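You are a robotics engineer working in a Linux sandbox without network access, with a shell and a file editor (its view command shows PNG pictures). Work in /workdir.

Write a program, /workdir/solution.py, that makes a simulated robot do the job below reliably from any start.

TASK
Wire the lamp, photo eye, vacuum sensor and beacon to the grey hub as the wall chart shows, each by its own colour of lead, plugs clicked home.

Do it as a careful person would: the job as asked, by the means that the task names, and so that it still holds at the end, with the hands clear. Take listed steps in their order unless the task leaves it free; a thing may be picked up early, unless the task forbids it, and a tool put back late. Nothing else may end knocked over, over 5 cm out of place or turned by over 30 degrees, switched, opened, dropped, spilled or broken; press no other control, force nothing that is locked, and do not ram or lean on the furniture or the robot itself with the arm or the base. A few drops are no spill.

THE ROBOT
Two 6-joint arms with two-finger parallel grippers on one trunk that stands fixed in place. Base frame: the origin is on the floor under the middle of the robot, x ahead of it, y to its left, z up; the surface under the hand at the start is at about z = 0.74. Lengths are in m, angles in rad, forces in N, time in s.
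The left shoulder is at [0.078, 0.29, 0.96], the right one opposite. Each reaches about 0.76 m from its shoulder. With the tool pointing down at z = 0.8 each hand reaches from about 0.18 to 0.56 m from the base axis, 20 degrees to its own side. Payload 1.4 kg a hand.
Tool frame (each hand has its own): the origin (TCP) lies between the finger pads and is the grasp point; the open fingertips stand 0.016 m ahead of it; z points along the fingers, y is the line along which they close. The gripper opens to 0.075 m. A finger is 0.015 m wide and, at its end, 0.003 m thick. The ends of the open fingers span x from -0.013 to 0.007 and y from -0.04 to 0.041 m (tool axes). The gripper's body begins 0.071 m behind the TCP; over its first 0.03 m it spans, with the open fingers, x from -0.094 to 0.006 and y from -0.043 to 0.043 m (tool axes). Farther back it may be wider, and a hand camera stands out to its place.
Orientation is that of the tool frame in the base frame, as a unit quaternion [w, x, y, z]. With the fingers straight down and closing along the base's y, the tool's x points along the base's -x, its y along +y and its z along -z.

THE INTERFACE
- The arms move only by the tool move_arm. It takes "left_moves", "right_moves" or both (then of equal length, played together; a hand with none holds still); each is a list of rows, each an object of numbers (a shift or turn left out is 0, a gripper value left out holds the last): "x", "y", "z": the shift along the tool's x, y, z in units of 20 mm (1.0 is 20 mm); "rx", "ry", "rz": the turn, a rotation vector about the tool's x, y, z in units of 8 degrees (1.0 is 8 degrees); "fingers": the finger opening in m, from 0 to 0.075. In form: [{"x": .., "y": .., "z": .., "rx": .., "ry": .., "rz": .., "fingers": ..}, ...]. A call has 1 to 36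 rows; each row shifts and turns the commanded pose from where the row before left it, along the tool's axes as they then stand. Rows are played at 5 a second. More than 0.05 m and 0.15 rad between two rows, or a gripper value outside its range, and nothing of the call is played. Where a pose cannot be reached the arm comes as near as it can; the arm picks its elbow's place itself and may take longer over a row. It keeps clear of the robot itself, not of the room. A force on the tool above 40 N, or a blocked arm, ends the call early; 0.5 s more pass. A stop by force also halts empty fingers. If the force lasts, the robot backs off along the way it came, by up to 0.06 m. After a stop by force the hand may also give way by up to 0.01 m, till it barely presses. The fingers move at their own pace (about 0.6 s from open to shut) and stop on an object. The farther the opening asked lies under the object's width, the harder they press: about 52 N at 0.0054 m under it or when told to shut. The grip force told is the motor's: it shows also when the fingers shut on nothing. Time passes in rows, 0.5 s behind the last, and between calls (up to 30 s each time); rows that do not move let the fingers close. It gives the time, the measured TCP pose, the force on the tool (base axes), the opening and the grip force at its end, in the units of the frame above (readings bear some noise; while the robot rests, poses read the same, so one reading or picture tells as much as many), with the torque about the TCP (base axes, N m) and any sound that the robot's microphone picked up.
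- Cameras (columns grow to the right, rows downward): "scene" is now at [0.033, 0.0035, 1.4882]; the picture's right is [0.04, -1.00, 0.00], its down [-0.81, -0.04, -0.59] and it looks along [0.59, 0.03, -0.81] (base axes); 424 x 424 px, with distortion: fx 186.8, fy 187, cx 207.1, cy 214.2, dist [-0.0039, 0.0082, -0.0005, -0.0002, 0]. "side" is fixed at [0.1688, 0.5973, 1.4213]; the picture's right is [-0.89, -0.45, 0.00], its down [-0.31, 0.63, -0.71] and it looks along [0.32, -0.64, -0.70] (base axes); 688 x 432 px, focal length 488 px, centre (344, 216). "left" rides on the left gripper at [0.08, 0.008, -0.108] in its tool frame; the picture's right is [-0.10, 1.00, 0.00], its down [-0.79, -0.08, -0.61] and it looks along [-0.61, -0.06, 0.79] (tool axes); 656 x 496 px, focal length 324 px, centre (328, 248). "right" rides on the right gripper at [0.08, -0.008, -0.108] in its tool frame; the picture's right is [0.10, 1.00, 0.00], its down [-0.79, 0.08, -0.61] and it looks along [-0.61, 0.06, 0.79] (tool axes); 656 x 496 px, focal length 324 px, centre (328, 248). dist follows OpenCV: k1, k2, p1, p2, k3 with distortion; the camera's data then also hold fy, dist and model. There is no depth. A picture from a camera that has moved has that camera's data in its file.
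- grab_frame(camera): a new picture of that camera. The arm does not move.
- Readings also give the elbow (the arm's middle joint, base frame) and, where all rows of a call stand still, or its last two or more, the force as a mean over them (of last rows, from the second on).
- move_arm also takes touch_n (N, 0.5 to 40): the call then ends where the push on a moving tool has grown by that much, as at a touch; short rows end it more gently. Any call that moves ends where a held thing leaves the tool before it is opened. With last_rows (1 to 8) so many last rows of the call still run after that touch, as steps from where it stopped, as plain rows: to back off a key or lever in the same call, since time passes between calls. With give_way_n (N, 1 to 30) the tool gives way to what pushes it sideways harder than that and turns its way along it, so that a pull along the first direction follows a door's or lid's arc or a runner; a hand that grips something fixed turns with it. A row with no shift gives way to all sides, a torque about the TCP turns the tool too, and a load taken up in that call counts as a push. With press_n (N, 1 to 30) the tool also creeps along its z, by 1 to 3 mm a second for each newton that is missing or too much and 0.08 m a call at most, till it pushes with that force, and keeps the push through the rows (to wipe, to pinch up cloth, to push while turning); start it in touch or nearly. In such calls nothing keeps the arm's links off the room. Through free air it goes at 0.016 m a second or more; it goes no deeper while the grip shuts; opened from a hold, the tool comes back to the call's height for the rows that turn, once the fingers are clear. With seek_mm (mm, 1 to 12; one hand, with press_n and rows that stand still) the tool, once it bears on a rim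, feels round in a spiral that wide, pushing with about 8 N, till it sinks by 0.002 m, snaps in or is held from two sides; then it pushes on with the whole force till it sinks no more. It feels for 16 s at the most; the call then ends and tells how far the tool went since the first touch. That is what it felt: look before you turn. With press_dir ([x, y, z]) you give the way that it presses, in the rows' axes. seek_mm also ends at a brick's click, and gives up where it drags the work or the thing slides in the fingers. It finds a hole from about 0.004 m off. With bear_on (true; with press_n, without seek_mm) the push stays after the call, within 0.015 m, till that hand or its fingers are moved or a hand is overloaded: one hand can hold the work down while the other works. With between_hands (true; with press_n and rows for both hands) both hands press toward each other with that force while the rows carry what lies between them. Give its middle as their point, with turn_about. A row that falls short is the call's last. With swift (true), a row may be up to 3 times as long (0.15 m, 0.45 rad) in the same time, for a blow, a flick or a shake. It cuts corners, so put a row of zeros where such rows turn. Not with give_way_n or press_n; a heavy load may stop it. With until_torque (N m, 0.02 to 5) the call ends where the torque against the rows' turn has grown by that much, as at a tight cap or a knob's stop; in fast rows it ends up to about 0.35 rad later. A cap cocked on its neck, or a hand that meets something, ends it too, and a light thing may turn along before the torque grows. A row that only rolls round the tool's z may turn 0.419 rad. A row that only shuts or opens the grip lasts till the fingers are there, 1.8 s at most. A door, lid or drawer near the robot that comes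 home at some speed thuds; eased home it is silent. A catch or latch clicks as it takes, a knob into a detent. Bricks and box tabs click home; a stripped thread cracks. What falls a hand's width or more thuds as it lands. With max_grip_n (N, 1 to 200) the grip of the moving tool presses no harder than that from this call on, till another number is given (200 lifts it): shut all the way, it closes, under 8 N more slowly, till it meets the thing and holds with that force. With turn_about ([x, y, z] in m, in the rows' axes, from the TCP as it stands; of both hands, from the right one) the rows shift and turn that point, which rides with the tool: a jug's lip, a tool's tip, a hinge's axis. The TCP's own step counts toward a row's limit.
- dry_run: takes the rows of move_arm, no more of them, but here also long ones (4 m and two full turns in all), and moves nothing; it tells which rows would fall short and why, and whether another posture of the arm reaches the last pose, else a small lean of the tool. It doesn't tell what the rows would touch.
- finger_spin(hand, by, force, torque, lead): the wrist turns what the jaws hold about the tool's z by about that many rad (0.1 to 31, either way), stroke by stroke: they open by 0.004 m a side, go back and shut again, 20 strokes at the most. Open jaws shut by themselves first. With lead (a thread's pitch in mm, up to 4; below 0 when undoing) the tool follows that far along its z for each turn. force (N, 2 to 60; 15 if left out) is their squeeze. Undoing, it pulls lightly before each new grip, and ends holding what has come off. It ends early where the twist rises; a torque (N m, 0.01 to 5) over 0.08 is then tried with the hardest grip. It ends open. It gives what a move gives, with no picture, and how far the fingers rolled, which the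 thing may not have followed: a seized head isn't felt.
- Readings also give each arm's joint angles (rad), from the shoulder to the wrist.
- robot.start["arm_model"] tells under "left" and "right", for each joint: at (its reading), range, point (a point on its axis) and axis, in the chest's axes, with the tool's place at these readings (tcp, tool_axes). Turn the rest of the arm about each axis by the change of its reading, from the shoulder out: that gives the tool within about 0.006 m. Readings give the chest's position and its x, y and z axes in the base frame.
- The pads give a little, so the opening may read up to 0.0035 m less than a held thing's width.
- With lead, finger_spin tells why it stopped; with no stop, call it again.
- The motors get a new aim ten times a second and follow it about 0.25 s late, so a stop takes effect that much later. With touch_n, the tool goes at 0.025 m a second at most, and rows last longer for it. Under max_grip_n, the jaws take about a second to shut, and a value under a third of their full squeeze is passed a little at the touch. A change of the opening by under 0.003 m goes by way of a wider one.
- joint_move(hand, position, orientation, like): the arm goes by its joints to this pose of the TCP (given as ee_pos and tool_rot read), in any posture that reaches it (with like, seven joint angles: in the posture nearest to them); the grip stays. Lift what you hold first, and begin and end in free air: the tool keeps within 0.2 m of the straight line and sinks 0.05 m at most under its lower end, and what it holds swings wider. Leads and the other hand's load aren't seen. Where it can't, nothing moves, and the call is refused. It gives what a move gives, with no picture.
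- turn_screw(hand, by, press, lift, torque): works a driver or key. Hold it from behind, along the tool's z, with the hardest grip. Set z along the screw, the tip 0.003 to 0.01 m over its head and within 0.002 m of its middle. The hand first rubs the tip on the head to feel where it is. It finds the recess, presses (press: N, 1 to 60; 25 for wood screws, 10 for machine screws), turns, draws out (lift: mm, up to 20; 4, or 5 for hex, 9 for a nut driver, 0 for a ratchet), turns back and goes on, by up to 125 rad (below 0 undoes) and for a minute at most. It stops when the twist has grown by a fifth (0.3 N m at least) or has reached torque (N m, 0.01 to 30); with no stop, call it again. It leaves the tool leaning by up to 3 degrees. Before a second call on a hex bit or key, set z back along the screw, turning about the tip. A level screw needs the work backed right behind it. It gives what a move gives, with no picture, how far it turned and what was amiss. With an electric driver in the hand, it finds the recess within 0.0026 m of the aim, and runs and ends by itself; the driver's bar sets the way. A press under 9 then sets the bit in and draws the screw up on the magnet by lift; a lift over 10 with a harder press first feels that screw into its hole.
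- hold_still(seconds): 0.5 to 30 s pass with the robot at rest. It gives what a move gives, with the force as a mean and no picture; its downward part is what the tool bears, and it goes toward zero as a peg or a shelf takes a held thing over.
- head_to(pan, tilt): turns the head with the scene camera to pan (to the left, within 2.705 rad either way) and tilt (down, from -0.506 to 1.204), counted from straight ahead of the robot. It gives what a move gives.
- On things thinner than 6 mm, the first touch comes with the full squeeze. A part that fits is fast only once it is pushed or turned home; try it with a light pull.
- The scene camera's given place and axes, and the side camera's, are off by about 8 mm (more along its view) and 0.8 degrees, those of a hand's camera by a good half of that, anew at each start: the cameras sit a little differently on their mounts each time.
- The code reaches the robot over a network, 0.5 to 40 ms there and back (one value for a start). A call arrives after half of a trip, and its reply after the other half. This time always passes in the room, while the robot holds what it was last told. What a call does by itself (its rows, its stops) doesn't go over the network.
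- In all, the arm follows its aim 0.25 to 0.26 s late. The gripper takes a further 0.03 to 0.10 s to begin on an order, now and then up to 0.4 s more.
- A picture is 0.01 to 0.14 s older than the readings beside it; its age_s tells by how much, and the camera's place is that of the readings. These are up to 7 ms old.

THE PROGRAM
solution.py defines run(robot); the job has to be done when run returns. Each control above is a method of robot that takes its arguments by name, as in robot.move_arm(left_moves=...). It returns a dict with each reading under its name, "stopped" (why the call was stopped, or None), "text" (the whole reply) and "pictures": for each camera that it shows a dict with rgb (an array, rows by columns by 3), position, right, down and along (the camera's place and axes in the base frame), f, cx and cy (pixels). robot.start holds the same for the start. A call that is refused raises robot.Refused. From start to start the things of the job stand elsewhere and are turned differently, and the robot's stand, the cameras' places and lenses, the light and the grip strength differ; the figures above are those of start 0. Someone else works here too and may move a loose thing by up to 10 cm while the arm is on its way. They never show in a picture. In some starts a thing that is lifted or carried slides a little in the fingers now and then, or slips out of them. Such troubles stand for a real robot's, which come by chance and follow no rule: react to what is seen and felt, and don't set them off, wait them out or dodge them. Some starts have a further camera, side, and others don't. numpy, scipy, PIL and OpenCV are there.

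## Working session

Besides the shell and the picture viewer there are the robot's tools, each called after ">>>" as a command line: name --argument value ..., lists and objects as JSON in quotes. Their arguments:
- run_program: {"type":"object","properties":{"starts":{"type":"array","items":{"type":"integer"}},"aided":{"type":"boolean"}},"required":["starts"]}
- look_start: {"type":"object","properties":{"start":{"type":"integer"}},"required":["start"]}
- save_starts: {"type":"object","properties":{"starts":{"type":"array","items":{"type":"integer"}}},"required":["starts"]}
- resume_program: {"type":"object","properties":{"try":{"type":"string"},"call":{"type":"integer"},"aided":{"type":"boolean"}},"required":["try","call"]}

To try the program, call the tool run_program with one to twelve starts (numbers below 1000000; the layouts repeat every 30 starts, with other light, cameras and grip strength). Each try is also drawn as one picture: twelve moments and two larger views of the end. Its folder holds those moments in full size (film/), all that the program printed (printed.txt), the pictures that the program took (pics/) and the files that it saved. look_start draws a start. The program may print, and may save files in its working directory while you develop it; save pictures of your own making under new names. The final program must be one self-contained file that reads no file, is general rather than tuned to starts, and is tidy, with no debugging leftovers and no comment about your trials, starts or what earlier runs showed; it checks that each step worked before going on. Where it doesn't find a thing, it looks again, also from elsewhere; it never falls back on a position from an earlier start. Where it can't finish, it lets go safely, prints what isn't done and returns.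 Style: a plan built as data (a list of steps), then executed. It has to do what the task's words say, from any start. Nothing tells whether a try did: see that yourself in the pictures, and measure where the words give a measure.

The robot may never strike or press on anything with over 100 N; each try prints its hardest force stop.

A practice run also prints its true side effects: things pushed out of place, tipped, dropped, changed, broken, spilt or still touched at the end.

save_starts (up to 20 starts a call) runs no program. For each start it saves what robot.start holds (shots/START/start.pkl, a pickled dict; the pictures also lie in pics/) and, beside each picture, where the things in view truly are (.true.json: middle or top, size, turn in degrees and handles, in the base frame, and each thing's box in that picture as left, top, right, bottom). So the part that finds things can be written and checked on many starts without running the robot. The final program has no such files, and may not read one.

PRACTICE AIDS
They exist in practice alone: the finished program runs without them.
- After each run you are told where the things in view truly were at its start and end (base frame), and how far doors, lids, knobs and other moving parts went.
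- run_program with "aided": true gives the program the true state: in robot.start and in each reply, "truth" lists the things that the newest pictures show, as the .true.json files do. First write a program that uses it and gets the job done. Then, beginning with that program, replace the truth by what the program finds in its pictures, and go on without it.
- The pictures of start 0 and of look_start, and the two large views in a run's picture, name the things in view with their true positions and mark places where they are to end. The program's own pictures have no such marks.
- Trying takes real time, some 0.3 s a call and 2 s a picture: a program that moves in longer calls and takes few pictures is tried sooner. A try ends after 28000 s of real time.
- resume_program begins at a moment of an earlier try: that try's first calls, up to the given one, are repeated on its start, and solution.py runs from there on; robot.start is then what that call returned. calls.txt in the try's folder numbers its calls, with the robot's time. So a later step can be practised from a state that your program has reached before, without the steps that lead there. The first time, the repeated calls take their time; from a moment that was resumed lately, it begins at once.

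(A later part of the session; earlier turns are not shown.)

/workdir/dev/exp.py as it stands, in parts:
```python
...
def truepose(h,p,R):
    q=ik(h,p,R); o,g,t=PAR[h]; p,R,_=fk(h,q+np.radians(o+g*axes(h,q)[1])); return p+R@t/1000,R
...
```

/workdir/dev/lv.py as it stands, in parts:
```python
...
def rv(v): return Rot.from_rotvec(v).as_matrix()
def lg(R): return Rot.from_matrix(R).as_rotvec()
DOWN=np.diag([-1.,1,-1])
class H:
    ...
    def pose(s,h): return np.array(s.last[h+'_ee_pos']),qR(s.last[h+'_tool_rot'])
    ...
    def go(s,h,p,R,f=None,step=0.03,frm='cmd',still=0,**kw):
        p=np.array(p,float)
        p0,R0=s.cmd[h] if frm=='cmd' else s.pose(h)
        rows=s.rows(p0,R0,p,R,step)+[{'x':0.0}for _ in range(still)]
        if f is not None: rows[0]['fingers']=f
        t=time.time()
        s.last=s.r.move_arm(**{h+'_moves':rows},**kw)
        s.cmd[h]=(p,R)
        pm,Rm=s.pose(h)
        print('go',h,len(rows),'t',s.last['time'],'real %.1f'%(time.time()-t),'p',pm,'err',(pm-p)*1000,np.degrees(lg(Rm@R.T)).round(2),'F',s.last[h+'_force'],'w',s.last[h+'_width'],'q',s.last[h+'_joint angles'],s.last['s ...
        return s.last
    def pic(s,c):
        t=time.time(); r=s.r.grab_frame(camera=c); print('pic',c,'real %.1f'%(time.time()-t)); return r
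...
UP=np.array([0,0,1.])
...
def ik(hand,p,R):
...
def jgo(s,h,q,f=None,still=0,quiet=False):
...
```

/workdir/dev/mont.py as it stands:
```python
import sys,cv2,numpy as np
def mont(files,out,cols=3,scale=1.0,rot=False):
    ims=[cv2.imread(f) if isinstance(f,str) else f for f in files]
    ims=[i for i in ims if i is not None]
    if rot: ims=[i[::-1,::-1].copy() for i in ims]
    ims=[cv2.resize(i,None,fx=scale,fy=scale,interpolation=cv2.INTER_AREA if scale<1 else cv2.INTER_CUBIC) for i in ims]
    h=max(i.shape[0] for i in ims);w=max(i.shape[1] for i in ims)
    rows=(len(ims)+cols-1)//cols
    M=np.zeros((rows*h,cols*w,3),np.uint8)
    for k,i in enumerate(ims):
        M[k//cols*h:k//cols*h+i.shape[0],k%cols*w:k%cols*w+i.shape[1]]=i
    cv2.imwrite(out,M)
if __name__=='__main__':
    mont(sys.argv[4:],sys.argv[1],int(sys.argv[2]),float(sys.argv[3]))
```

```bash
cd /workdir; grep -v '^pic' runs/006_start0/log.txt | cut -c1-420
```

```text
start t 23.6 tcp [0.3286 0.0525 0.8396] F [-0.4, 1.0, -0.6] None w 0.0128 | None | ['taken']
[{'centre': [0.325, 0.044, 0.831], 'yaw': 56.0, 'tilt': 2, 'foot_top_z': [0.805, 0.857]}, {'centre': [0.361, 0.085, 0.747], 'yaw': -174.0, 'tilt': 90, 'foot_top_z': [0.737, 0.757]}]
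go left 3 t 24.8 real 1.9 p [0.3273 0.0487 0.8146] err [ 0.6 -0.5  0.9] [ 0.07 -0.01 -0.18] F [-0.1, -1.3, 0.3] w 0.0128 q [0.342, 0.841, 0.0, 1.723, 0.89, 0.778, 1.201] None []
down t 24.8 tcp [0.329  0.052  0.8184] F [-0.1, -1.3, 0.3] None w 0.0128 | None | ["left joints allow a turn about the tool's z of: [3.316, -0.698]"]
[{'centre': [0.326, 0.044, 0.81], 'yaw': 56.0, 'tilt': 2, 'foot_top_z': [0.784, 0.836]}, {'centre': [0.361, 0.085, 0.747], 'yaw': -174.0, 'tilt': 90, 'foot_top_z': [0.737, 0.757]}]
go left 5 t 26.4 real 2.3 p [0.327  0.0487 0.8101] err [ 0.3 -0.5  0.4] [ 0.07 -0.01 -0.18] F [-0.1, 0.6, 0.0] w 0.0128 q [0.342, 0.853, 0.0, 1.723, 0.88, 0.778, 1.201] None []
step0 t 26.4 tcp [0.3286 0.052  0.8139] F [-0.1, 0.6, 0.0] [-0.18, 0.44, 0.21] w 0.0128 | None | ["left joints allow a turn about the tool's z of: [3.316, -0.698]"]
[{'centre': [0.325, 0.044, 0.805], 'yaw': 56.0, 'tilt': 2, 'foot_top_z': [0.779, 0.831]}, {'centre': [0.361, 0.085, 0.747], 'yaw': -174.0, 'tilt': 90, 'foot_top_z': [0.737, 0.757]}]
go left 5 t 28.1 real 2.4 p [0.3266 0.0487 0.8062] err [-0.1 -0.5  0.5] [ 0.04  0.14 -0.06] F [-0.4, 0.4, 0.8] w 0.0128 q [0.342, 0.864, 0.0, 1.723, 0.873, 0.778, 1.201] None []
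step1 t 28.1 tcp [0.3282 0.0521 0.81  ] F [-0.4, 0.4, 0.8] [-0.43, 0.27, 0.9] w 0.0128 | None | ["left joints allow a turn about the tool's z of: [3.316, -0.698]"]
[{'centre': [0.325, 0.044, 0.802], 'yaw': 56.0, 'tilt': 2, 'foot_top_z': [0.776, 0.828]}, {'centre': [0.361, 0.085, 0.747], 'yaw': -174.0, 'tilt': 90, 'foot_top_z': [0.737, 0.757]}]
go left 5 t 29.7 real 2.4 p [0.3262 0.0494 0.8024] err [-0.5  0.2  0.7] [ 0.18  0.33 -0.17] F [-0.4, 1.0, 1.1] w 0.0128 q [0.342, 0.874, 0.0, 1.723, 0.866, 0.778, 1.201] None []
step2 t 29.7 tcp [0.3278 0.0527 0.8062] F [-0.4, 1.0, 1.1] [-1.08, 1.15, 1.39] w 0.0128 | None | ["left joints allow a turn about the tool's z of: [3.316, -0.698]"]
[{'centre': [0.325, 0.045, 0.798], 'yaw': 56.0, 'tilt': 1, 'foot_top_z': [0.772, 0.824]}, {'centre': [0.36, 0.082, 0.747], 'yaw': -173.0, 'tilt': 90, 'foot_top_z': [0.737, 0.757]}]
go left 5 t 31.3 real 3.6 p [0.3261 0.0491 0.801 ] err [-0.6 -0.1  3.3] [ 0.06  0.33 -0.07] F [-1.3, 1.6, 3.1] w 0.0128 q [0.342, 0.878, 0.0, 1.723, 0.86, 0.778, 1.201] None []
step3 t 31.3 tcp [0.3277 0.0525 0.8048] F [-1.3, 1.6, 3.1] [-1.07, 2.03, 2.69] w 0.0128 | None | ["left joints allow a turn about the tool's z of: [3.316, -0.698]"]
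[{'centre': [0.325, 0.045, 0.796], 'yaw': 56.0, 'tilt': 1, 'foot_top_z': [0.77, 0.822]}, {'centre': [0.361, 0.073, 0.747], 'yaw': -176.0, 'tilt': 90, 'foot_top_z': [0.737, 0.757]}]
go left 5 t 32.9 real 2.5 p [0.3261 0.049  0.7997] err [-0.6 -0.2  6. ] [-0.17  0.66  0.1 ] F [-1.0, 2.4, 3.2] w 0.0128 q [0.34, 0.885, 0.0, 1.723, 0.859, 0.771, 1.201] None []
step4 t 32.9 tcp [0.3277 0.0524 0.8035] F [-1.0, 2.4, 3.2] [-1.17, 2.67, 3.59] w 0.0128 | None | ["left joints allow a turn about the tool's z of: [3.316, -0.698]"]
[{'centre': [0.325, 0.045, 0.795], 'yaw': 56.0, 'tilt': 1, 'foot_top_z': [0.77, 0.821]}, {'centre': [0.361, 0.073, 0.747], 'yaw': -176.0, 'tilt': 90, 'foot_top_z': [0.737, 0.757]}]
go left 5 t 34.5 real 3.0 p [0.3264 0.0492 0.7988] err [-0.3  0.   9.1] [-0.61  1.34  0.54] F [-1.1, 3.7, 4.8] w 0.0128 q [0.335, 0.894, 0.0, 1.719, 0.86, 0.759, 1.201] None []
step5 t 34.5 tcp [0.3281 0.0526 0.8026] F [-1.1, 3.7, 4.8] [-1.39, 3.79, 4.98] w 0.0128 | None | ["left joints allow a turn about the tool's z of: [3.316, -0.698]"]
[{'centre': [0.325, 0.045, 0.795], 'yaw': 56.0, 'tilt': 0, 'foot_top_z': [0.769, 0.821]}, {'centre': [0.361, 0.073, 0.747], 'yaw': -176.0, 'tilt': 90, 'foot_top_z': [0.737, 0.757]}]
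go left 5 t 36.1 real 2.8 p [0.3267 0.0492 0.7983] err [ 0.   0.  12.6] [-0.84  1.43  0.8 ] F [-0.4, 3.8, 5.9] w 0.0128 q [0.335, 0.899, 0.0, 1.719, 0.859, 0.754, 1.201] None []
step6 t 36.1 tcp [0.3284 0.0527 0.8021] F [-0.4, 3.8, 5.9] [-1.0, 4.45, 6.27] w 0.0128 | None | ["left joints allow a turn about the tool's z of: [3.316, -0.698]"]
[{'centre': [0.325, 0.045, 0.795], 'yaw': 57.0, 'tilt': 0, 'foot_top_z': [0.769, 0.821]}, {'centre': [0.361, 0.073, 0.747], 'yaw': -176.0, 'tilt': 90, 'foot_top_z': [0.737, 0.757]}]
go left 5 t 37.7 real 3.1 p [0.3271 0.0494 0.7968] err [ 0.4  0.2 15.1] [-1.23  2.02  1.26] F [-0.3, 4.6, 6.8] w 0.0128 q [0.332, 0.909, 0.0, 1.716, 0.857, 0.744, 1.201] None []
step7 t 37.7 tcp [0.3288 0.0529 0.8006] F [-0.3, 4.6, 6.8] [-1.4, 5.13, 7.02] w 0.0128 | None | ["left joints allow a turn about the tool's z of: [3.316, -0.698]"]
[{'centre': [0.325, 0.045, 0.793], 'yaw': 57.0, 'tilt': 1, 'foot_top_z': [0.768, 0.819]}, {'centre': [0.361, 0.073, 0.747], 'yaw': -176.0, 'tilt': 90, 'foot_top_z': [0.737, 0.757]}]
time: 37.7
left_ee_pos: [0.3271, 0.0494, 0.7968]
left_tool_rot: [-0.386, -0.443, 0.79, -0.178]
left_force: [-0.3, 4.6, 6.8]
left_mean force: [-1.4, 5.13, 7.02]
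left_wrist_torque: [0.09, 0.01, -0.07]
left_width: 0.0128
left_grip_force: 52.2
left_joint angles: [0.332, 0.909, 0.0, 1.716, 0.857, 0.744, 1.201]
left_elbow: [0.2761, 0.2262, 1.122]
right_ee_pos: [0.3622, -0.0612, 0.8549]
right_tool_rot: [0.226, -0.545, 0.793, 0.153]
right_force: [0.4, -0.3, -0.4]
right_mean force: [0.05, -0.32, 0.5]
right_wrist_torque: [-0.01, 0.0, 0.0]
right_width: 0.0749
right_grip_force: 0.1
right_joint angles: [0.595, 0.276, 0.0, 2.07, 0.325, 1.269, -0.536]
right_elbow: [0.1359, -0.2481, 1.2141]
left joints allow a turn about the tool's z of: [3.316, -0.698]
chest position: [0.0, 0.0001, 0.9601]
chest axes: [[1.0, 0.0, 0.0001], [0.0, 1.0, -0.0001], [-0.0001, 0.0001, 1.0]]
head pan, tilt: [0.044, 0.944]
```

```bash
cd /workdir; cat dev/lv.py dev/exp.py > solution.py; cat >> dev/exp.py <<'E'
def brief(h,k,tag,col='red'):
    r=h.last; p,R=truepose(k,*h.pose(k)); print(tag,'t',r['time'],'tcp',p,'F',r[k+'_force'],r.get(k+'_mean force'),'w',r[k+'_width'],'|',r['stopped'],'|',[l for l in r['text'].split('\n') if not l.startswith(('left_','right_','time','chest','head','left joints','right joints'))],[x for x in r if not x.startswith(('left_','right_','time','chest','head','text','stopped','truth','pictures'))])
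    T=[t for t in h.r.grab_frame(camera=k)['truth'] if t['name']==col+' plug']; print('   ',[(t['centre'],t['tilt']) for t in T])
E
sed -i "s/^        print('go',h/        if VERB: print('go',h/" dev/base.py dev/lib.py dev/lv.py; sed -i 's/^DOWN=np.diag/VERB=0\nDOWN=np.diag/' dev/base.py dev/lib.py dev/lv.py
cat dev/lv.py dev/exp.py > solution.py; cat >> solution.py <<'E'
def run(robot):
    h=H(robot); k='left'
    brief(h,k,'start')
    for i in range(8):
        h.go(k,h.cmd[k][0]-[0,0,.006],h.cmd[k][1],step=0.002,still=2); brief(h,k,'step%d'%i)
    h.pic('side')
    for i in range(14):
        h.go(k,h.cmd[k][0]+[0,0,.008],h.cmd[k][1],step=0.004,still=2); brief(h,k,'up%d'%i)
E
```

```text
(no output)
```

>>> resume_program --try "006_start0" --call 45 --aided true

```text
start 0: the program ran to its end; ended at 75 s after 46 calls; force stops 0; side effects: red lead a is still touched; picture: runs/007_start0/film.png
truly, at the start (base frame, m): yellow lead middle [0.437, -0.152, 0.742]; yellow plug middle [0.427, -0.017, 0.747], turned -3.0 degrees; yellow plug middle [0.386, -0.027, 0.747], turned -89.0 degrees; red lead middle [0.425, 0.261, 0.742]; red plug middle [0.44, 0.127, 0.747], turned 157.0 degrees; red plug middle [0.399, 0.129, 0.747], turned 15.0 degrees; green lead middle [0.567, 0.21, 0.742]; green plug middle [0.526, 0.081, 0.747], turned 146.0 degrees; green plug middle [0.488, 0.1, 0.747], turned -4.0 degrees; blue lead middle [0.552, -0.124, 0.742]; blue plug middle [0.518, 0.007, 0.747], turned 11.0 degrees; blue plug middle [0.479, -0.01, 0.747], turned -145.0 degrees
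truly, at the end (base frame, m): yellow lead middle [0.437, -0.152, 0.742]; yellow plug middle [0.427, -0.017, 0.747], turned -3.0 degrees; yellow plug middle [0.386, -0.027, 0.747], turned -89.0 degrees; red lead middle [0.283, 0.114, 0.801]; red plug middle [0.317, 0.041, 0.83], turned 56.0 degrees; red plug middle [0.421, 0.132, 0.747], turned 90.0 degrees; green lead middle [0.567, 0.21, 0.742]; green plug middle [0.526, 0.081, 0.747], turned 146.0 degrees; green plug middle [0.488, 0.1, 0.747], turned -4.0 degrees; blue lead middle [0.552, -0.124, 0.742]; blue plug middle [0.518, 0.007, 0.747], turned 11.0 degrees; blue plug middle [0.479, -0.01, 0.747], turned -145.0 degrees
```

```bash
cd /workdir; tail -3 runs/006_start0/calls.txt; grep -v '^pic' runs/007_start0/log.txt | cut -c1-320
```

```text
43 37.7 s move_arm
44 37.7 s grab_frame
45 37.8 s grab_frame
start t 37.8 tcp [0.329  0.053  0.8007] F [-1.4, 5.2, 5.7] None w 0.0128 | None | ['taken'] ['taken', 'arm_model']
    [([0.325, 0.045, 0.793], 1), ([0.361, 0.073, 0.747], 90)]
step0 t 39.6 tcp [0.3295 0.053  0.7995] F [-1.7, 4.6, 7.4] [-1.4, 5.78, 8.72] w 0.0128 | None | [] ["left joints allow a turn about the tool's z of"]
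    [([0.326, 0.045, 0.793], 2), ([0.362, 0.073, 0.747], 90)]
step1 t 41.4 tcp [0.3297 0.0532 0.7982] F [-1.6, 6.1, 10.2] [-1.04, 7.43, 10.26] w 0.0128 | None | [] ["left joints allow a turn about the tool's z of"]
    [([0.326, 0.045, 0.792], 3), ([0.416, 0.126, 0.747], 90)]
step2 t 43.2 tcp [0.3297 0.0533 0.7971] F [-1.6, 6.2, 12.2] [-1.54, 7.2, 12.62] w 0.0128 | None | [] ["left joints allow a turn about the tool's z of"]
    [([0.326, 0.046, 0.791], 3), ([0.416, 0.126, 0.747], 90)]
step3 t 45.0 tcp [0.3299 0.0533 0.7964] F [-2.6, 6.5, 15.1] [-2.93, 8.22, 16.42] w 0.0128 | None | [] ["left joints allow a turn about the tool's z of"]
    [([0.326, 0.046, 0.791], 3), ([0.417, 0.126, 0.747], 91)]
step4 t 46.8 tcp [0.3299 0.0533 0.796 ] F [-3.8, 8.7, 18.7] [-3.8, 8.14, 18.73] w 0.0128 | None | [] ["left joints allow a turn about the tool's z of"]
    [([0.326, 0.046, 0.791], 3), ([0.417, 0.126, 0.747], 91)]
step5 t 48.6 tcp [0.3299 0.0532 0.7955] F [-2.5, 8.4, 22.7] [-3.97, 9.45, 21.79] w 0.0128 | None | [] ["left joints allow a turn about the tool's z of"]
    [([0.326, 0.045, 0.791], 3), ([0.417, 0.127, 0.747], 91)]
step6 t 50.5 tcp [0.33   0.0532 0.7951] F [-3.3, 10.1, 24.6] [-3.83, 10.27, 24.41] w 0.0128 | None | [] ["left joints allow a turn about the tool's z of"]
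    [([0.326, 0.045, 0.791], 3), ([0.418, 0.127, 0.747], 91)]
step7 t 52.3 tcp [0.3301 0.0531 0.7947] F [-5.8, 10.1, 28.1] [-5.69, 10.04, 28.61] w 0.0128 | None | [] ["left joints allow a turn about the tool's z of"]
    [([0.326, 0.045, 0.791], 3), ([0.418, 0.128, 0.747], 91)]
up0 t 53.9 tcp [0.3302 0.053  0.7951] F [-0.2, 9.6, 23.5] [-1.17, 9.51, 23.85] w 0.0128 | None | [] ["left joints allow a turn about the tool's z of"]
    [([0.326, 0.045, 0.791], 3), ([0.418, 0.129, 0.747], 91)]
up1 t 55.5 tcp [0.33   0.053  0.7959] F [3.7, 9.7, 18.2] [4.23, 8.7, 19.26] w 0.0128 | None | [] ["left joints allow a turn about the tool's z of"]
    [([0.326, 0.045, 0.791], 3), ([0.419, 0.133, 0.747], 90)]
up2 t 57.1 tcp [0.3298 0.0531 0.7963] F [3.6, 9.0, 15.0] [4.26, 8.51, 14.5] w 0.0128 | None | [] ["left joints allow a turn about the tool's z of"]
    [([0.326, 0.045, 0.791], 3), ([0.419, 0.133, 0.747], 90)]
up3 t 58.8 tcp [0.3297 0.0533 0.7965] F [2.8, 6.9, 11.1] [3.87, 7.5, 11.22] w 0.0128 | None | [] ["left joints allow a turn about the tool's z of"]
    [([0.326, 0.045, 0.791], 3), ([0.419, 0.133, 0.747], 90)]
up4 t 60.4 tcp [0.3296 0.0532 0.7969] F [2.5, 6.4, 7.2] [3.18, 6.73, 7.45] w 0.0128 | None | [] ["left joints allow a turn about the tool's z of"]
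    [([0.326, 0.045, 0.791], 2), ([0.419, 0.133, 0.747], 90)]
up5 t 62.0 tcp [0.3294 0.0529 0.7974] F [2.7, 6.4, 5.3] [2.17, 4.8, 4.64] w 0.0128 | None | [] ["left joints allow a turn about the tool's z of"]
    [([0.326, 0.045, 0.791], 2), ([0.419, 0.133, 0.747], 90)]
up6 t 63.6 tcp [0.3289 0.0525 0.7985] F [2.7, 4.3, 3.0] [2.94, 3.36, 2.79] w 0.0128 | None | [] ["left joints allow a turn about the tool's z of"]
    [([0.325, 0.045, 0.791], 1), ([0.419, 0.133, 0.747], 90)]
up7 t 65.2 tcp [0.3279 0.0524 0.7991] F [3.5, 2.7, 0.7] [3.15, 2.02, 0.63] w 0.0128 | None | [] ["left joints allow a turn about the tool's z of"]
    [([0.325, 0.044, 0.791], 1), ([0.419, 0.133, 0.747], 90)]
up8 t 66.8 tcp [0.3276 0.0521 0.7995] F [3.3, 0.7, -2.3] [3.76, 0.65, -2.51] w 0.0128 | None | [] ["left joints allow a turn about the tool's z of"]
    [([0.324, 0.044, 0.791], 3), ([0.419, 0.133, 0.747], 90)]
up9 t 68.4 tcp [0.3274 0.0515 0.8003] F [3.7, -1.0, -5.3] [3.49, -0.84, -5.38] w 0.0128 | None | [] ["left joints allow a turn about the tool's z of"]
    [([0.324, 0.044, 0.791], 4), ([0.419, 0.133, 0.747], 90)]
up10 t 70.0 tcp [0.3274 0.052  0.8008] F [1.9, -1.5, -6.9] [3.28, -2.27, -7.36] w 0.0128 | None | [] ["left joints allow a turn about the tool's z of"]
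    [([0.324, 0.044, 0.791], 5), ([0.419, 0.133, 0.747], 90)]
up11 t 71.6 tcp [0.3276 0.0521 0.8016] F [3.8, -3.9, -10.4] [2.8, -2.99, -9.75] w 0.0128 | None | [] ["left joints allow a turn about the tool's z of"]
    [([0.323, 0.043, 0.791], 6), ([0.419, 0.133, 0.747], 90)]
up12 t 73.2 tcp [0.3273 0.0521 0.8031] F [2.2, -2.2, -11.2] [2.12, -3.41, -11.51] w 0.0128 | None | [] ["left joints allow a turn about the tool's z of"]
    [([0.323, 0.043, 0.792], 7), ([0.419, 0.133, 0.747], 90)]
up13 t 74.8 tcp [0.3223 0.0505 0.8393] F [-0.6, -0.5, -0.9] [-0.48, 0.12, -1.32] w 0.0128 | None | [] ["left joints allow a turn about the tool's z of"]
    [([0.317, 0.041, 0.83], 3), ([0.421, 0.132, 0.747], 90)]
```

```bash
cd /workdir; cat runs/007_start0/calls.txt | sed -n 44,95p | awk '{printf "%s:%s:%s ", $1,$2,substr($4,1,1)}'; echo; cat dev/lv.py dev/exp.py > solution.py; cat >> solution.py <<'E'
def run(robot):
    h=H(robot); k='left'
    brief(h,k,'start')
    h.go(k,*h.cmd[k],f=0.03,still=2); brief(h,k,'open')
    R=h.cmd[k][1]
    h.go(k,h.cmd[k][0]-0.03*R[:,2],R,step=0.01); brief(h,k,'back'); h.pic('side')
    h.go(k,h.cmd[k][0]-0.03*R[:,2],R,step=0.01); brief(h,k,'back'); h.pic('side')
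    h.go(k,h.cmd[k][0]+0.1*UP,R,step=0.02); brief(h,k,'up'); h.pic('side')
    Ro=rv([0,0,np.radians(70)])@rv([0,-1.1,0])@DOWN
    h.jgo('right',ik('right',np.array([0.34,-0.01,0.80]),Ro),f=0.075); h.pic('right')
    r=h.pic('side'); print(r['truth'])
E
```

```text
44:37.7:g 45:37.8:g 46:37.9:g 47:39.6:m 48:39.6:g 49:41.4:m 50:41.5:g 51:43.2:m 52:43.3:g 53:45.0:m 54:45.1:g 55:46.8:m 56:46.9:g 57:48.6:m 58:48.7:g 59:50.5:m 60:50.5:g 61:52.3:m 62:52.3:g 63:52.4:g 64:53.9:m 65:54.0:g 66:55.5:m 67:55.6:g 68:57.1:m 69:57.2:g 70:58.8:m 71:58.8:g 72:60.4:m 73:60.4:g 74:62.0:m 75:62.0:g 76:63.6:m 77:63.6:g 78:65.2:m 79:65.2:g 80:66.8:m 81:66.8:g 82:68.4:m 83:68.4:g 84:70.0:m 85:70.0:g 86:71.6:m 87:71.6:g 88:73.2:m 89:73.2:g 90:74.8:m 91:74.9:g 
```

>>> resume_program --try "007_start0" --call 79 --aided true

```text
start 0: the program ran to its end; ended at 73 s after 15 calls; force stops 0; side effects: none; picture: runs/008_start0/film.png
truly, at the start (base frame, m): yellow lead middle [0.437, -0.152, 0.742]; yellow plug middle [0.427, -0.017, 0.747], turned -3.0 degrees; yellow plug middle [0.386, -0.027, 0.747], turned -89.0 degrees; red lead middle [0.425, 0.261, 0.742]; red plug middle [0.44, 0.127, 0.747], turned 157.0 degrees; red plug middle [0.399, 0.129, 0.747], turned 15.0 degrees; green lead middle [0.567, 0.21, 0.742]; green plug middle [0.526, 0.081, 0.747], turned 146.0 degrees; green plug middle [0.488, 0.1, 0.747], turned -4.0 degrees; blue lead middle [0.552, -0.124, 0.742]; blue plug middle [0.518, 0.007, 0.747], turned 11.0 degrees; blue plug middle [0.479, -0.01, 0.747], turned -145.0 degrees
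truly, at the end (base frame, m): yellow lead middle [0.437, -0.152, 0.742]; yellow plug middle [0.427, -0.017, 0.747], turned -3.0 degrees; yellow plug middle [0.386, -0.027, 0.747], turned -89.0 degrees; red lead middle [0.28, 0.116, 0.781]; red plug middle [0.325, 0.044, 0.791], turned 57.0 degrees; red plug middle [0.419, 0.133, 0.747], turned 90.0 degrees; green lead middle [0.567, 0.21, 0.742]; green plug middle [0.526, 0.081, 0.747], turned 146.0 degrees; green plug middle [0.488, 0.1, 0.747], turned -4.0 degrees; blue lead middle [0.552, -0.124, 0.742]; blue plug middle [0.518, 0.007, 0.747], turned 11.0 degrees; blue plug middle [0.479, -0.01, 0.747], turned -145.0 degrees
```

```bash
cd /workdir; grep -v '^pic' runs/008_start0/log.txt | cut -c1-1320; ls runs/008_start0/pics; cd runs/008_start0/pics; python -c "
import sys,glob,cv2; sys.path.insert(0,'/workdir/dev')
from mont import mont
s=sorted(glob.glob('*side.png'))[-4:]; r=sorted(glob.glob('*right.png'))[-1]
mont([cv2.resize(cv2.imread(f)[100:348,180:508],None,fx=2,fy=2,interpolation=cv2.INTER_CUBIC) for f in s[:3]]+[r],'/tmp/m.png',2)"
```

```text
start t 65.2 tcp [0.328  0.0525 0.7988] F [2.6, 2.0, 0.1] None w 0.0128 | None | ['taken'] ['taken', 'arm_model']
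    [([0.325, 0.044, 0.791], 1), ([0.419, 0.133, 0.747], 90)]
open t 66.6 tcp [0.3256 0.0495 0.7987] F [1.2, -1.4, -0.8] [1.64, 0.33, -0.05] w 0.0298 | None | [] ["left joints allow a turn about the tool's z of"]
    [([0.325, 0.044, 0.791], 1), ([0.419, 0.133, 0.747], 90)]
back t 68.0 tcp [0.335  0.0658 0.8137] F [-0.9, -0.8, -0.6] None w 0.0298 | None | [] ["left joints allow a turn about the tool's z of"]
    [([0.325, 0.044, 0.791], 1), ([0.419, 0.133, 0.747], 90)]
back t 69.5 tcp [0.3501 0.0837 0.8328] F [-0.2, -0.3, -0.8] None w 0.0298 | None | [] ["left joints allow a turn about the tool's z of"]
    [([0.325, 0.044, 0.791], 1), ([0.419, 0.133, 0.747], 90)]
up t 71.1 tcp [0.3512 0.0836 0.9328] F [-0.7, 0.5, -1.0] None w 0.0298 | None | [] ["left joints allow a turn about the tool's z of"]
    [([0.325, 0.044, 0.791], 1), ([0.419, 0.133, 0.747], 90)]
jgo right 5 [ 0.3533 -0.014   0.8113] err [13.3 -4.  11.3] [-1.16 -2.32 -2.3 ] None
[{'name': 'yellow lead', 'centre': [0.437, -0.152, 0.742], 'corners': [[0.432, -0.04, 0.747], [0.391, -0.05, 0.747], [0.439, -0.245, 0.742], [0.473, -0.24, 0.742]], 'top_z': 0.747}, {'name': 'yellow plug', 'centre': [0.427, -0.017, 0.747], 'size': [0.014, 0.014, 0.052], 'yaw': -3.0, 'tilt': 90, 'foot_top_z': [0.74, 0.755]}, {'name': 'yellow plug', 'centre': [0.386, -0.027, 0.747], 'size': [0.014, 0.014, 0.052], 'yaw': -89.0, 'tilt': 90, 'foot_top_z': [0.74, 0.754]}, {'name': 'red lead', 'centre': [0.28, 0.116, 0.781], 'corners': [[0.214, 0.156, 0.754], [0.2, 0.147, 0.772], [0.323, 0.042, 0.828], [0.395, 0.133, 0.747]], 'top_z': 0.839}, {'name': 'red plug', 'centre': [0.325, 0.044, 0.791], 'size': [0.014, 0.014, 0.052], 'yaw': 57.0, 'tilt': 1, 'foot_top_z': [0.765, 0.817]}, {'name': 'red plug', 'centre': [0.419, 0.133, 0.747], 'size': [0.014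, 0.014, 0.052], 'yaw': 90.0, 'tilt': 90, 'foot_top_z': [0.737, 0.757]}, {'name': 'green lead', 'centre': [0.567, 0.21, 0.742], 'corners': [[0.596, 0.301, 0.742], [0.499, 0.121, 0.747], [0.536, 0.102, 0.747], [0.623, 0.283, 0.742]], 'top_z': 0.747}, {'name': 'green plug', 'centre': [0.526, 0.081, 0.747], 'size': [0.014, 0.014, 0.052], 'yaw': 146.0, 'tilt': 90, 'foot_top_z': [0.74, 0.755]}, {'name': 'green plug', 'centre': [0.488, 0.1, 0.747], 'size': [0.014, 0.014
093_left.json
093_left.png
094_left.json
094_left.png
097_left.json
097_left.png
099_left.json
099_left.png
100_side.json
100_side.png
102_left.json
102_left.png
103_side.json
103_side.png
105_left.json
105_left.png
106_side.json
106_side.png
109_right.json
109_right.png
110_side.json
110_side.png
```

View /tmp/m.png

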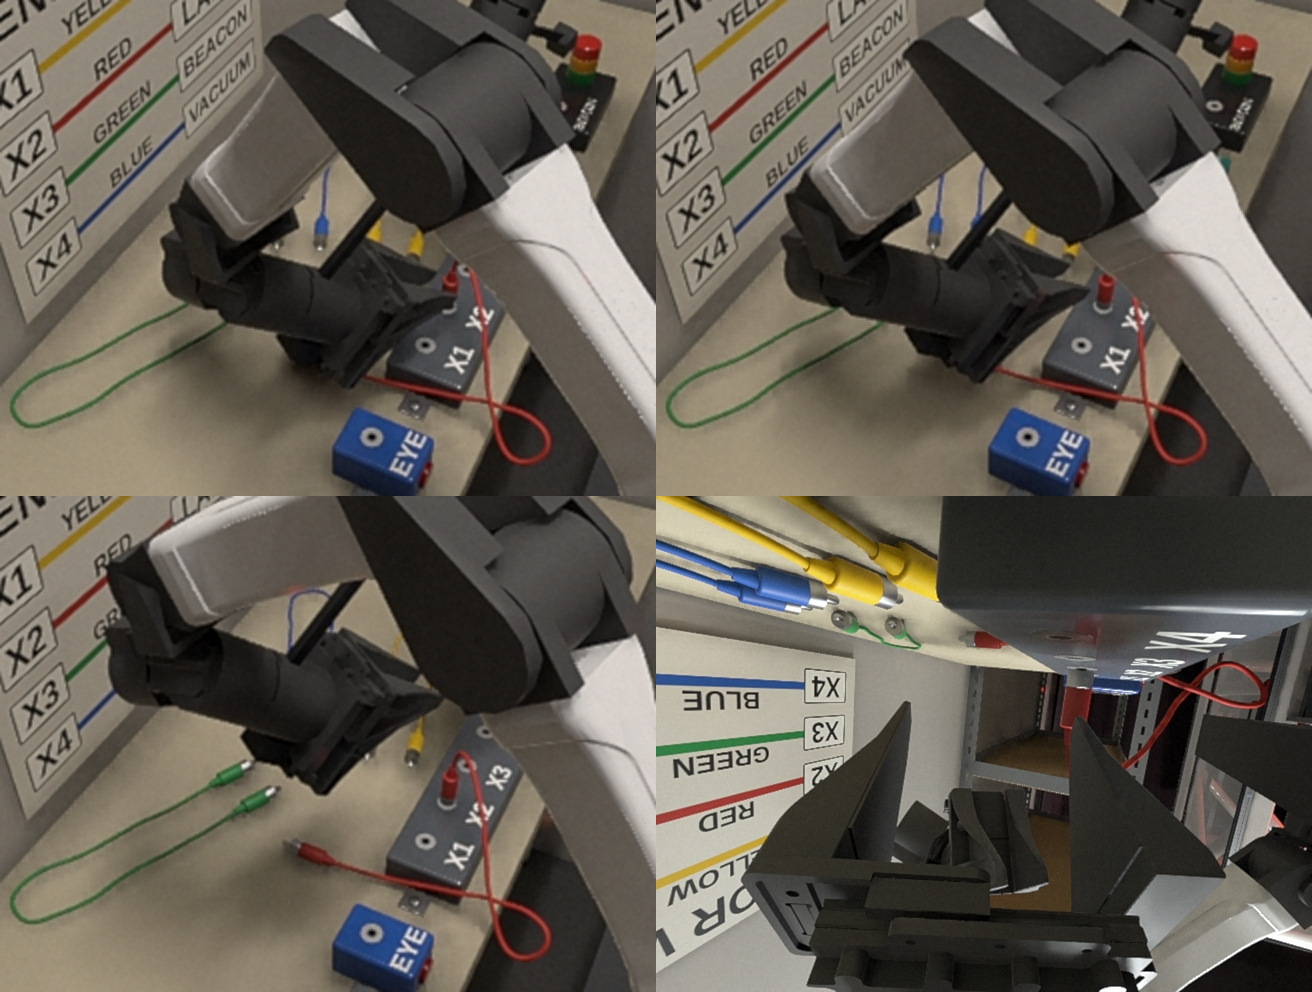

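```bash
cd /workdir; pip list 2>/dev/null | tr '\n' ' ' | tr -s ' '; cat dev/lv.py dev/exp.py > solution.py; cat >> solution.py <<'E'
def run(robot):
    h=H(robot); k='left'
    p0,R=h.cmd[k]; p0=p0-[0,0,.027]
    for off in ([.002,0],[.0035,0],[-.003,0],[0,.0035],[0,-.002]):
        p=p0+[*off,0]
        h.go(k,p,R,step=0.01); brief(h,k,'over %s'%off)
        h.go(k,p-[0,0,.014],R,step=0.003,still=2); brief(h,k,'  push')
        h.go(k,p+[0,0,.012],R,step=0.005)
    p=p0+[.003,.003,-.002]
    h.go(k,p,R,step=0.01); brief(h,k,'over')
    h.last=robot.move_arm(left_moves=[{'x':0.0}]*4,press_n=14,seek_mm=5,press_dir=[float(x) for x in R.T@-UP]); brief(h,k,'seek')
    h.last=robot.move_arm(left_moves=[{'x':0.0}]*3); brief(h,k,'after')
E
```

```text
(no output)
```

>>> resume_program --try "005_start0" --call 25 --aided true

```text
start 0: the program ran to its end; ended at 68 s after 31 calls; force stops 0; side effects: red lead a is still touched; picture: runs/009_start0/film.png
truly, at the start (base frame, m): yellow lead middle [0.437, -0.152, 0.742]; yellow plug middle [0.427, -0.017, 0.747], turned -3.0 degrees; yellow plug middle [0.386, -0.027, 0.747], turned -89.0 degrees; red lead middle [0.425, 0.261, 0.742]; red plug middle [0.44, 0.127, 0.747], turned 157.0 degrees; red plug middle [0.399, 0.129, 0.747], turned 15.0 degrees; green lead middle [0.567, 0.21, 0.742]; green plug middle [0.526, 0.081, 0.747], turned 146.0 degrees; green plug middle [0.488, 0.1, 0.747], turned -4.0 degrees; blue lead middle [0.552, -0.124, 0.742]; blue plug middle [0.518, 0.007, 0.747], turned 11.0 degrees; blue plug middle [0.479, -0.01, 0.747], turned -145.0 degrees
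truly, at the end (base frame, m): yellow lead middle [0.437, -0.152, 0.742]; yellow plug middle [0.427, -0.017, 0.747], turned -3.0 degrees; yellow plug middle [0.386, -0.027, 0.747], turned -89.0 degrees; red lead middle [0.277, 0.118, 0.784]; red plug middle [0.326, 0.047, 0.794], turned 58.0 degrees; red plug middle [0.414, 0.133, 0.747], turned 89.0 degrees; green lead middle [0.567, 0.21, 0.742]; green plug middle [0.526, 0.081, 0.747], turned 146.0 degrees; green plug middle [0.488, 0.1, 0.747], turned -4.0 degrees; blue lead middle [0.552, -0.124, 0.742]; blue plug middle [0.518, 0.007, 0.747], turned 11.0 degrees; blue plug middle [0.479, -0.01, 0.747], turned -145.0 degrees
```

```bash
cd /workdir; grep -v '^pic' runs/009_start0/log.txt | sed 's/\["left joints allow.*//' | cut -c1-520
```

```text
over [0.002, 0] t 24.8 tcp [0.3277 0.053  0.8121] F [-1.6, 0.1, 1.7] None w 0.0128 | None | [] 
    [([0.324, 0.045, 0.803], 1), ([0.361, 0.085, 0.747], 90)]
  push t 26.8 tcp [0.3278 0.0525 0.8039] F [-1.4, 1.8, 4.1] [-1.37, 1.98, 3.09] w 0.0128 | None | [] 
    [([0.325, 0.045, 0.796], 1), ([0.359, 0.078, 0.747], 90)]
over [0.0035, 0] t 29.5 tcp [0.33   0.0528 0.8137] F [-1.1, -0.1, 0.7] None w 0.0128 | None | [] 
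    [([0.326, 0.044, 0.805], 1), ([0.361, 0.074, 0.747], 90)]
  push t 31.5 tcp [0.3284 0.0525 0.8038] F [-1.4, 1.8, 3.2] [-1.6, 2.11, 3.32] w 0.0128 | None | [] 
    [([0.325, 0.045, 0.796], 1), ([0.361, 0.074, 0.747], 90)]
over [-0.003, 0] t 34.3 tcp [0.3248 0.0529 0.8103] F [0.6, 0.7, 0.3] None w 0.0128 | None | [] 
    [([0.322, 0.045, 0.801], 1), ([0.361, 0.074, 0.747], 90)]
  push t 36.3 tcp [0.3256 0.0522 0.8051] F [-1.3, 2.0, 3.9] [-0.29, 2.3, 3.61] w 0.0128 | None | [] 
    [([0.323, 0.044, 0.797], 1), ([0.361, 0.074, 0.747], 90)]
over [0, 0.0035] t 39.0 tcp [0.3248 0.0544 0.814 ] F [-1.5, 0.0, 0.9] None w 0.0128 | None | [] 
    [([0.32, 0.045, 0.805], 1), ([0.361, 0.074, 0.747], 90)]
  push t 41.0 tcp [0.3241 0.054  0.8055] F [-1.8, 0.2, 4.7] [-2.45, 1.46, 4.02] w 0.0128 | None | [] 
    [([0.32, 0.045, 0.798], 0), ([0.361, 0.074, 0.747], 90)]
over [0, -0.002] t 43.8 tcp [0.3266 0.0508 0.8146] F [-0.1, 0.9, 0.5] None w 0.0128 | None | [] 
    [([0.323, 0.043, 0.806], 1), ([0.361, 0.074, 0.747], 90)]
  push t 45.8 tcp [0.3251 0.0497 0.8055] F [-1.9, 0.6, 3.9] [-1.76, 1.65, 3.9] w 0.0128 | None | [] 
    [([0.322, 0.042, 0.798], 0), ([0.361, 0.074, 0.747], 90)]
over t 48.6 tcp [0.3274 0.0527 0.8116] F [-1.0, 0.1, 0.3] None w 0.0128 | None | [] 
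    [([0.323, 0.043, 0.803], 0), ([0.361, 0.074, 0.747], 90)]
seek t 66.8 tcp [0.329  0.0571 0.7984] F [3.2, 1.0, 10.7] [-0.2, 2.97, 8.59] w 0.0128 | None | ['the left tool went since the first touch: [0.0026, 0.0042, -0.0043]'] 
    [([0.326, 0.047, 0.794], 5), ([0.414, 0.133, 0.747], 90)]
after t 68.0 tcp [0.329  0.0571 0.7984] F [2.8, -0.1, 10.0] [3.2, -0.09, 10.15] w 0.0128 | None | [] 
    [([0.326, 0.047, 0.794], 5), ([0.414, 0.133, 0.747], 90)]
```

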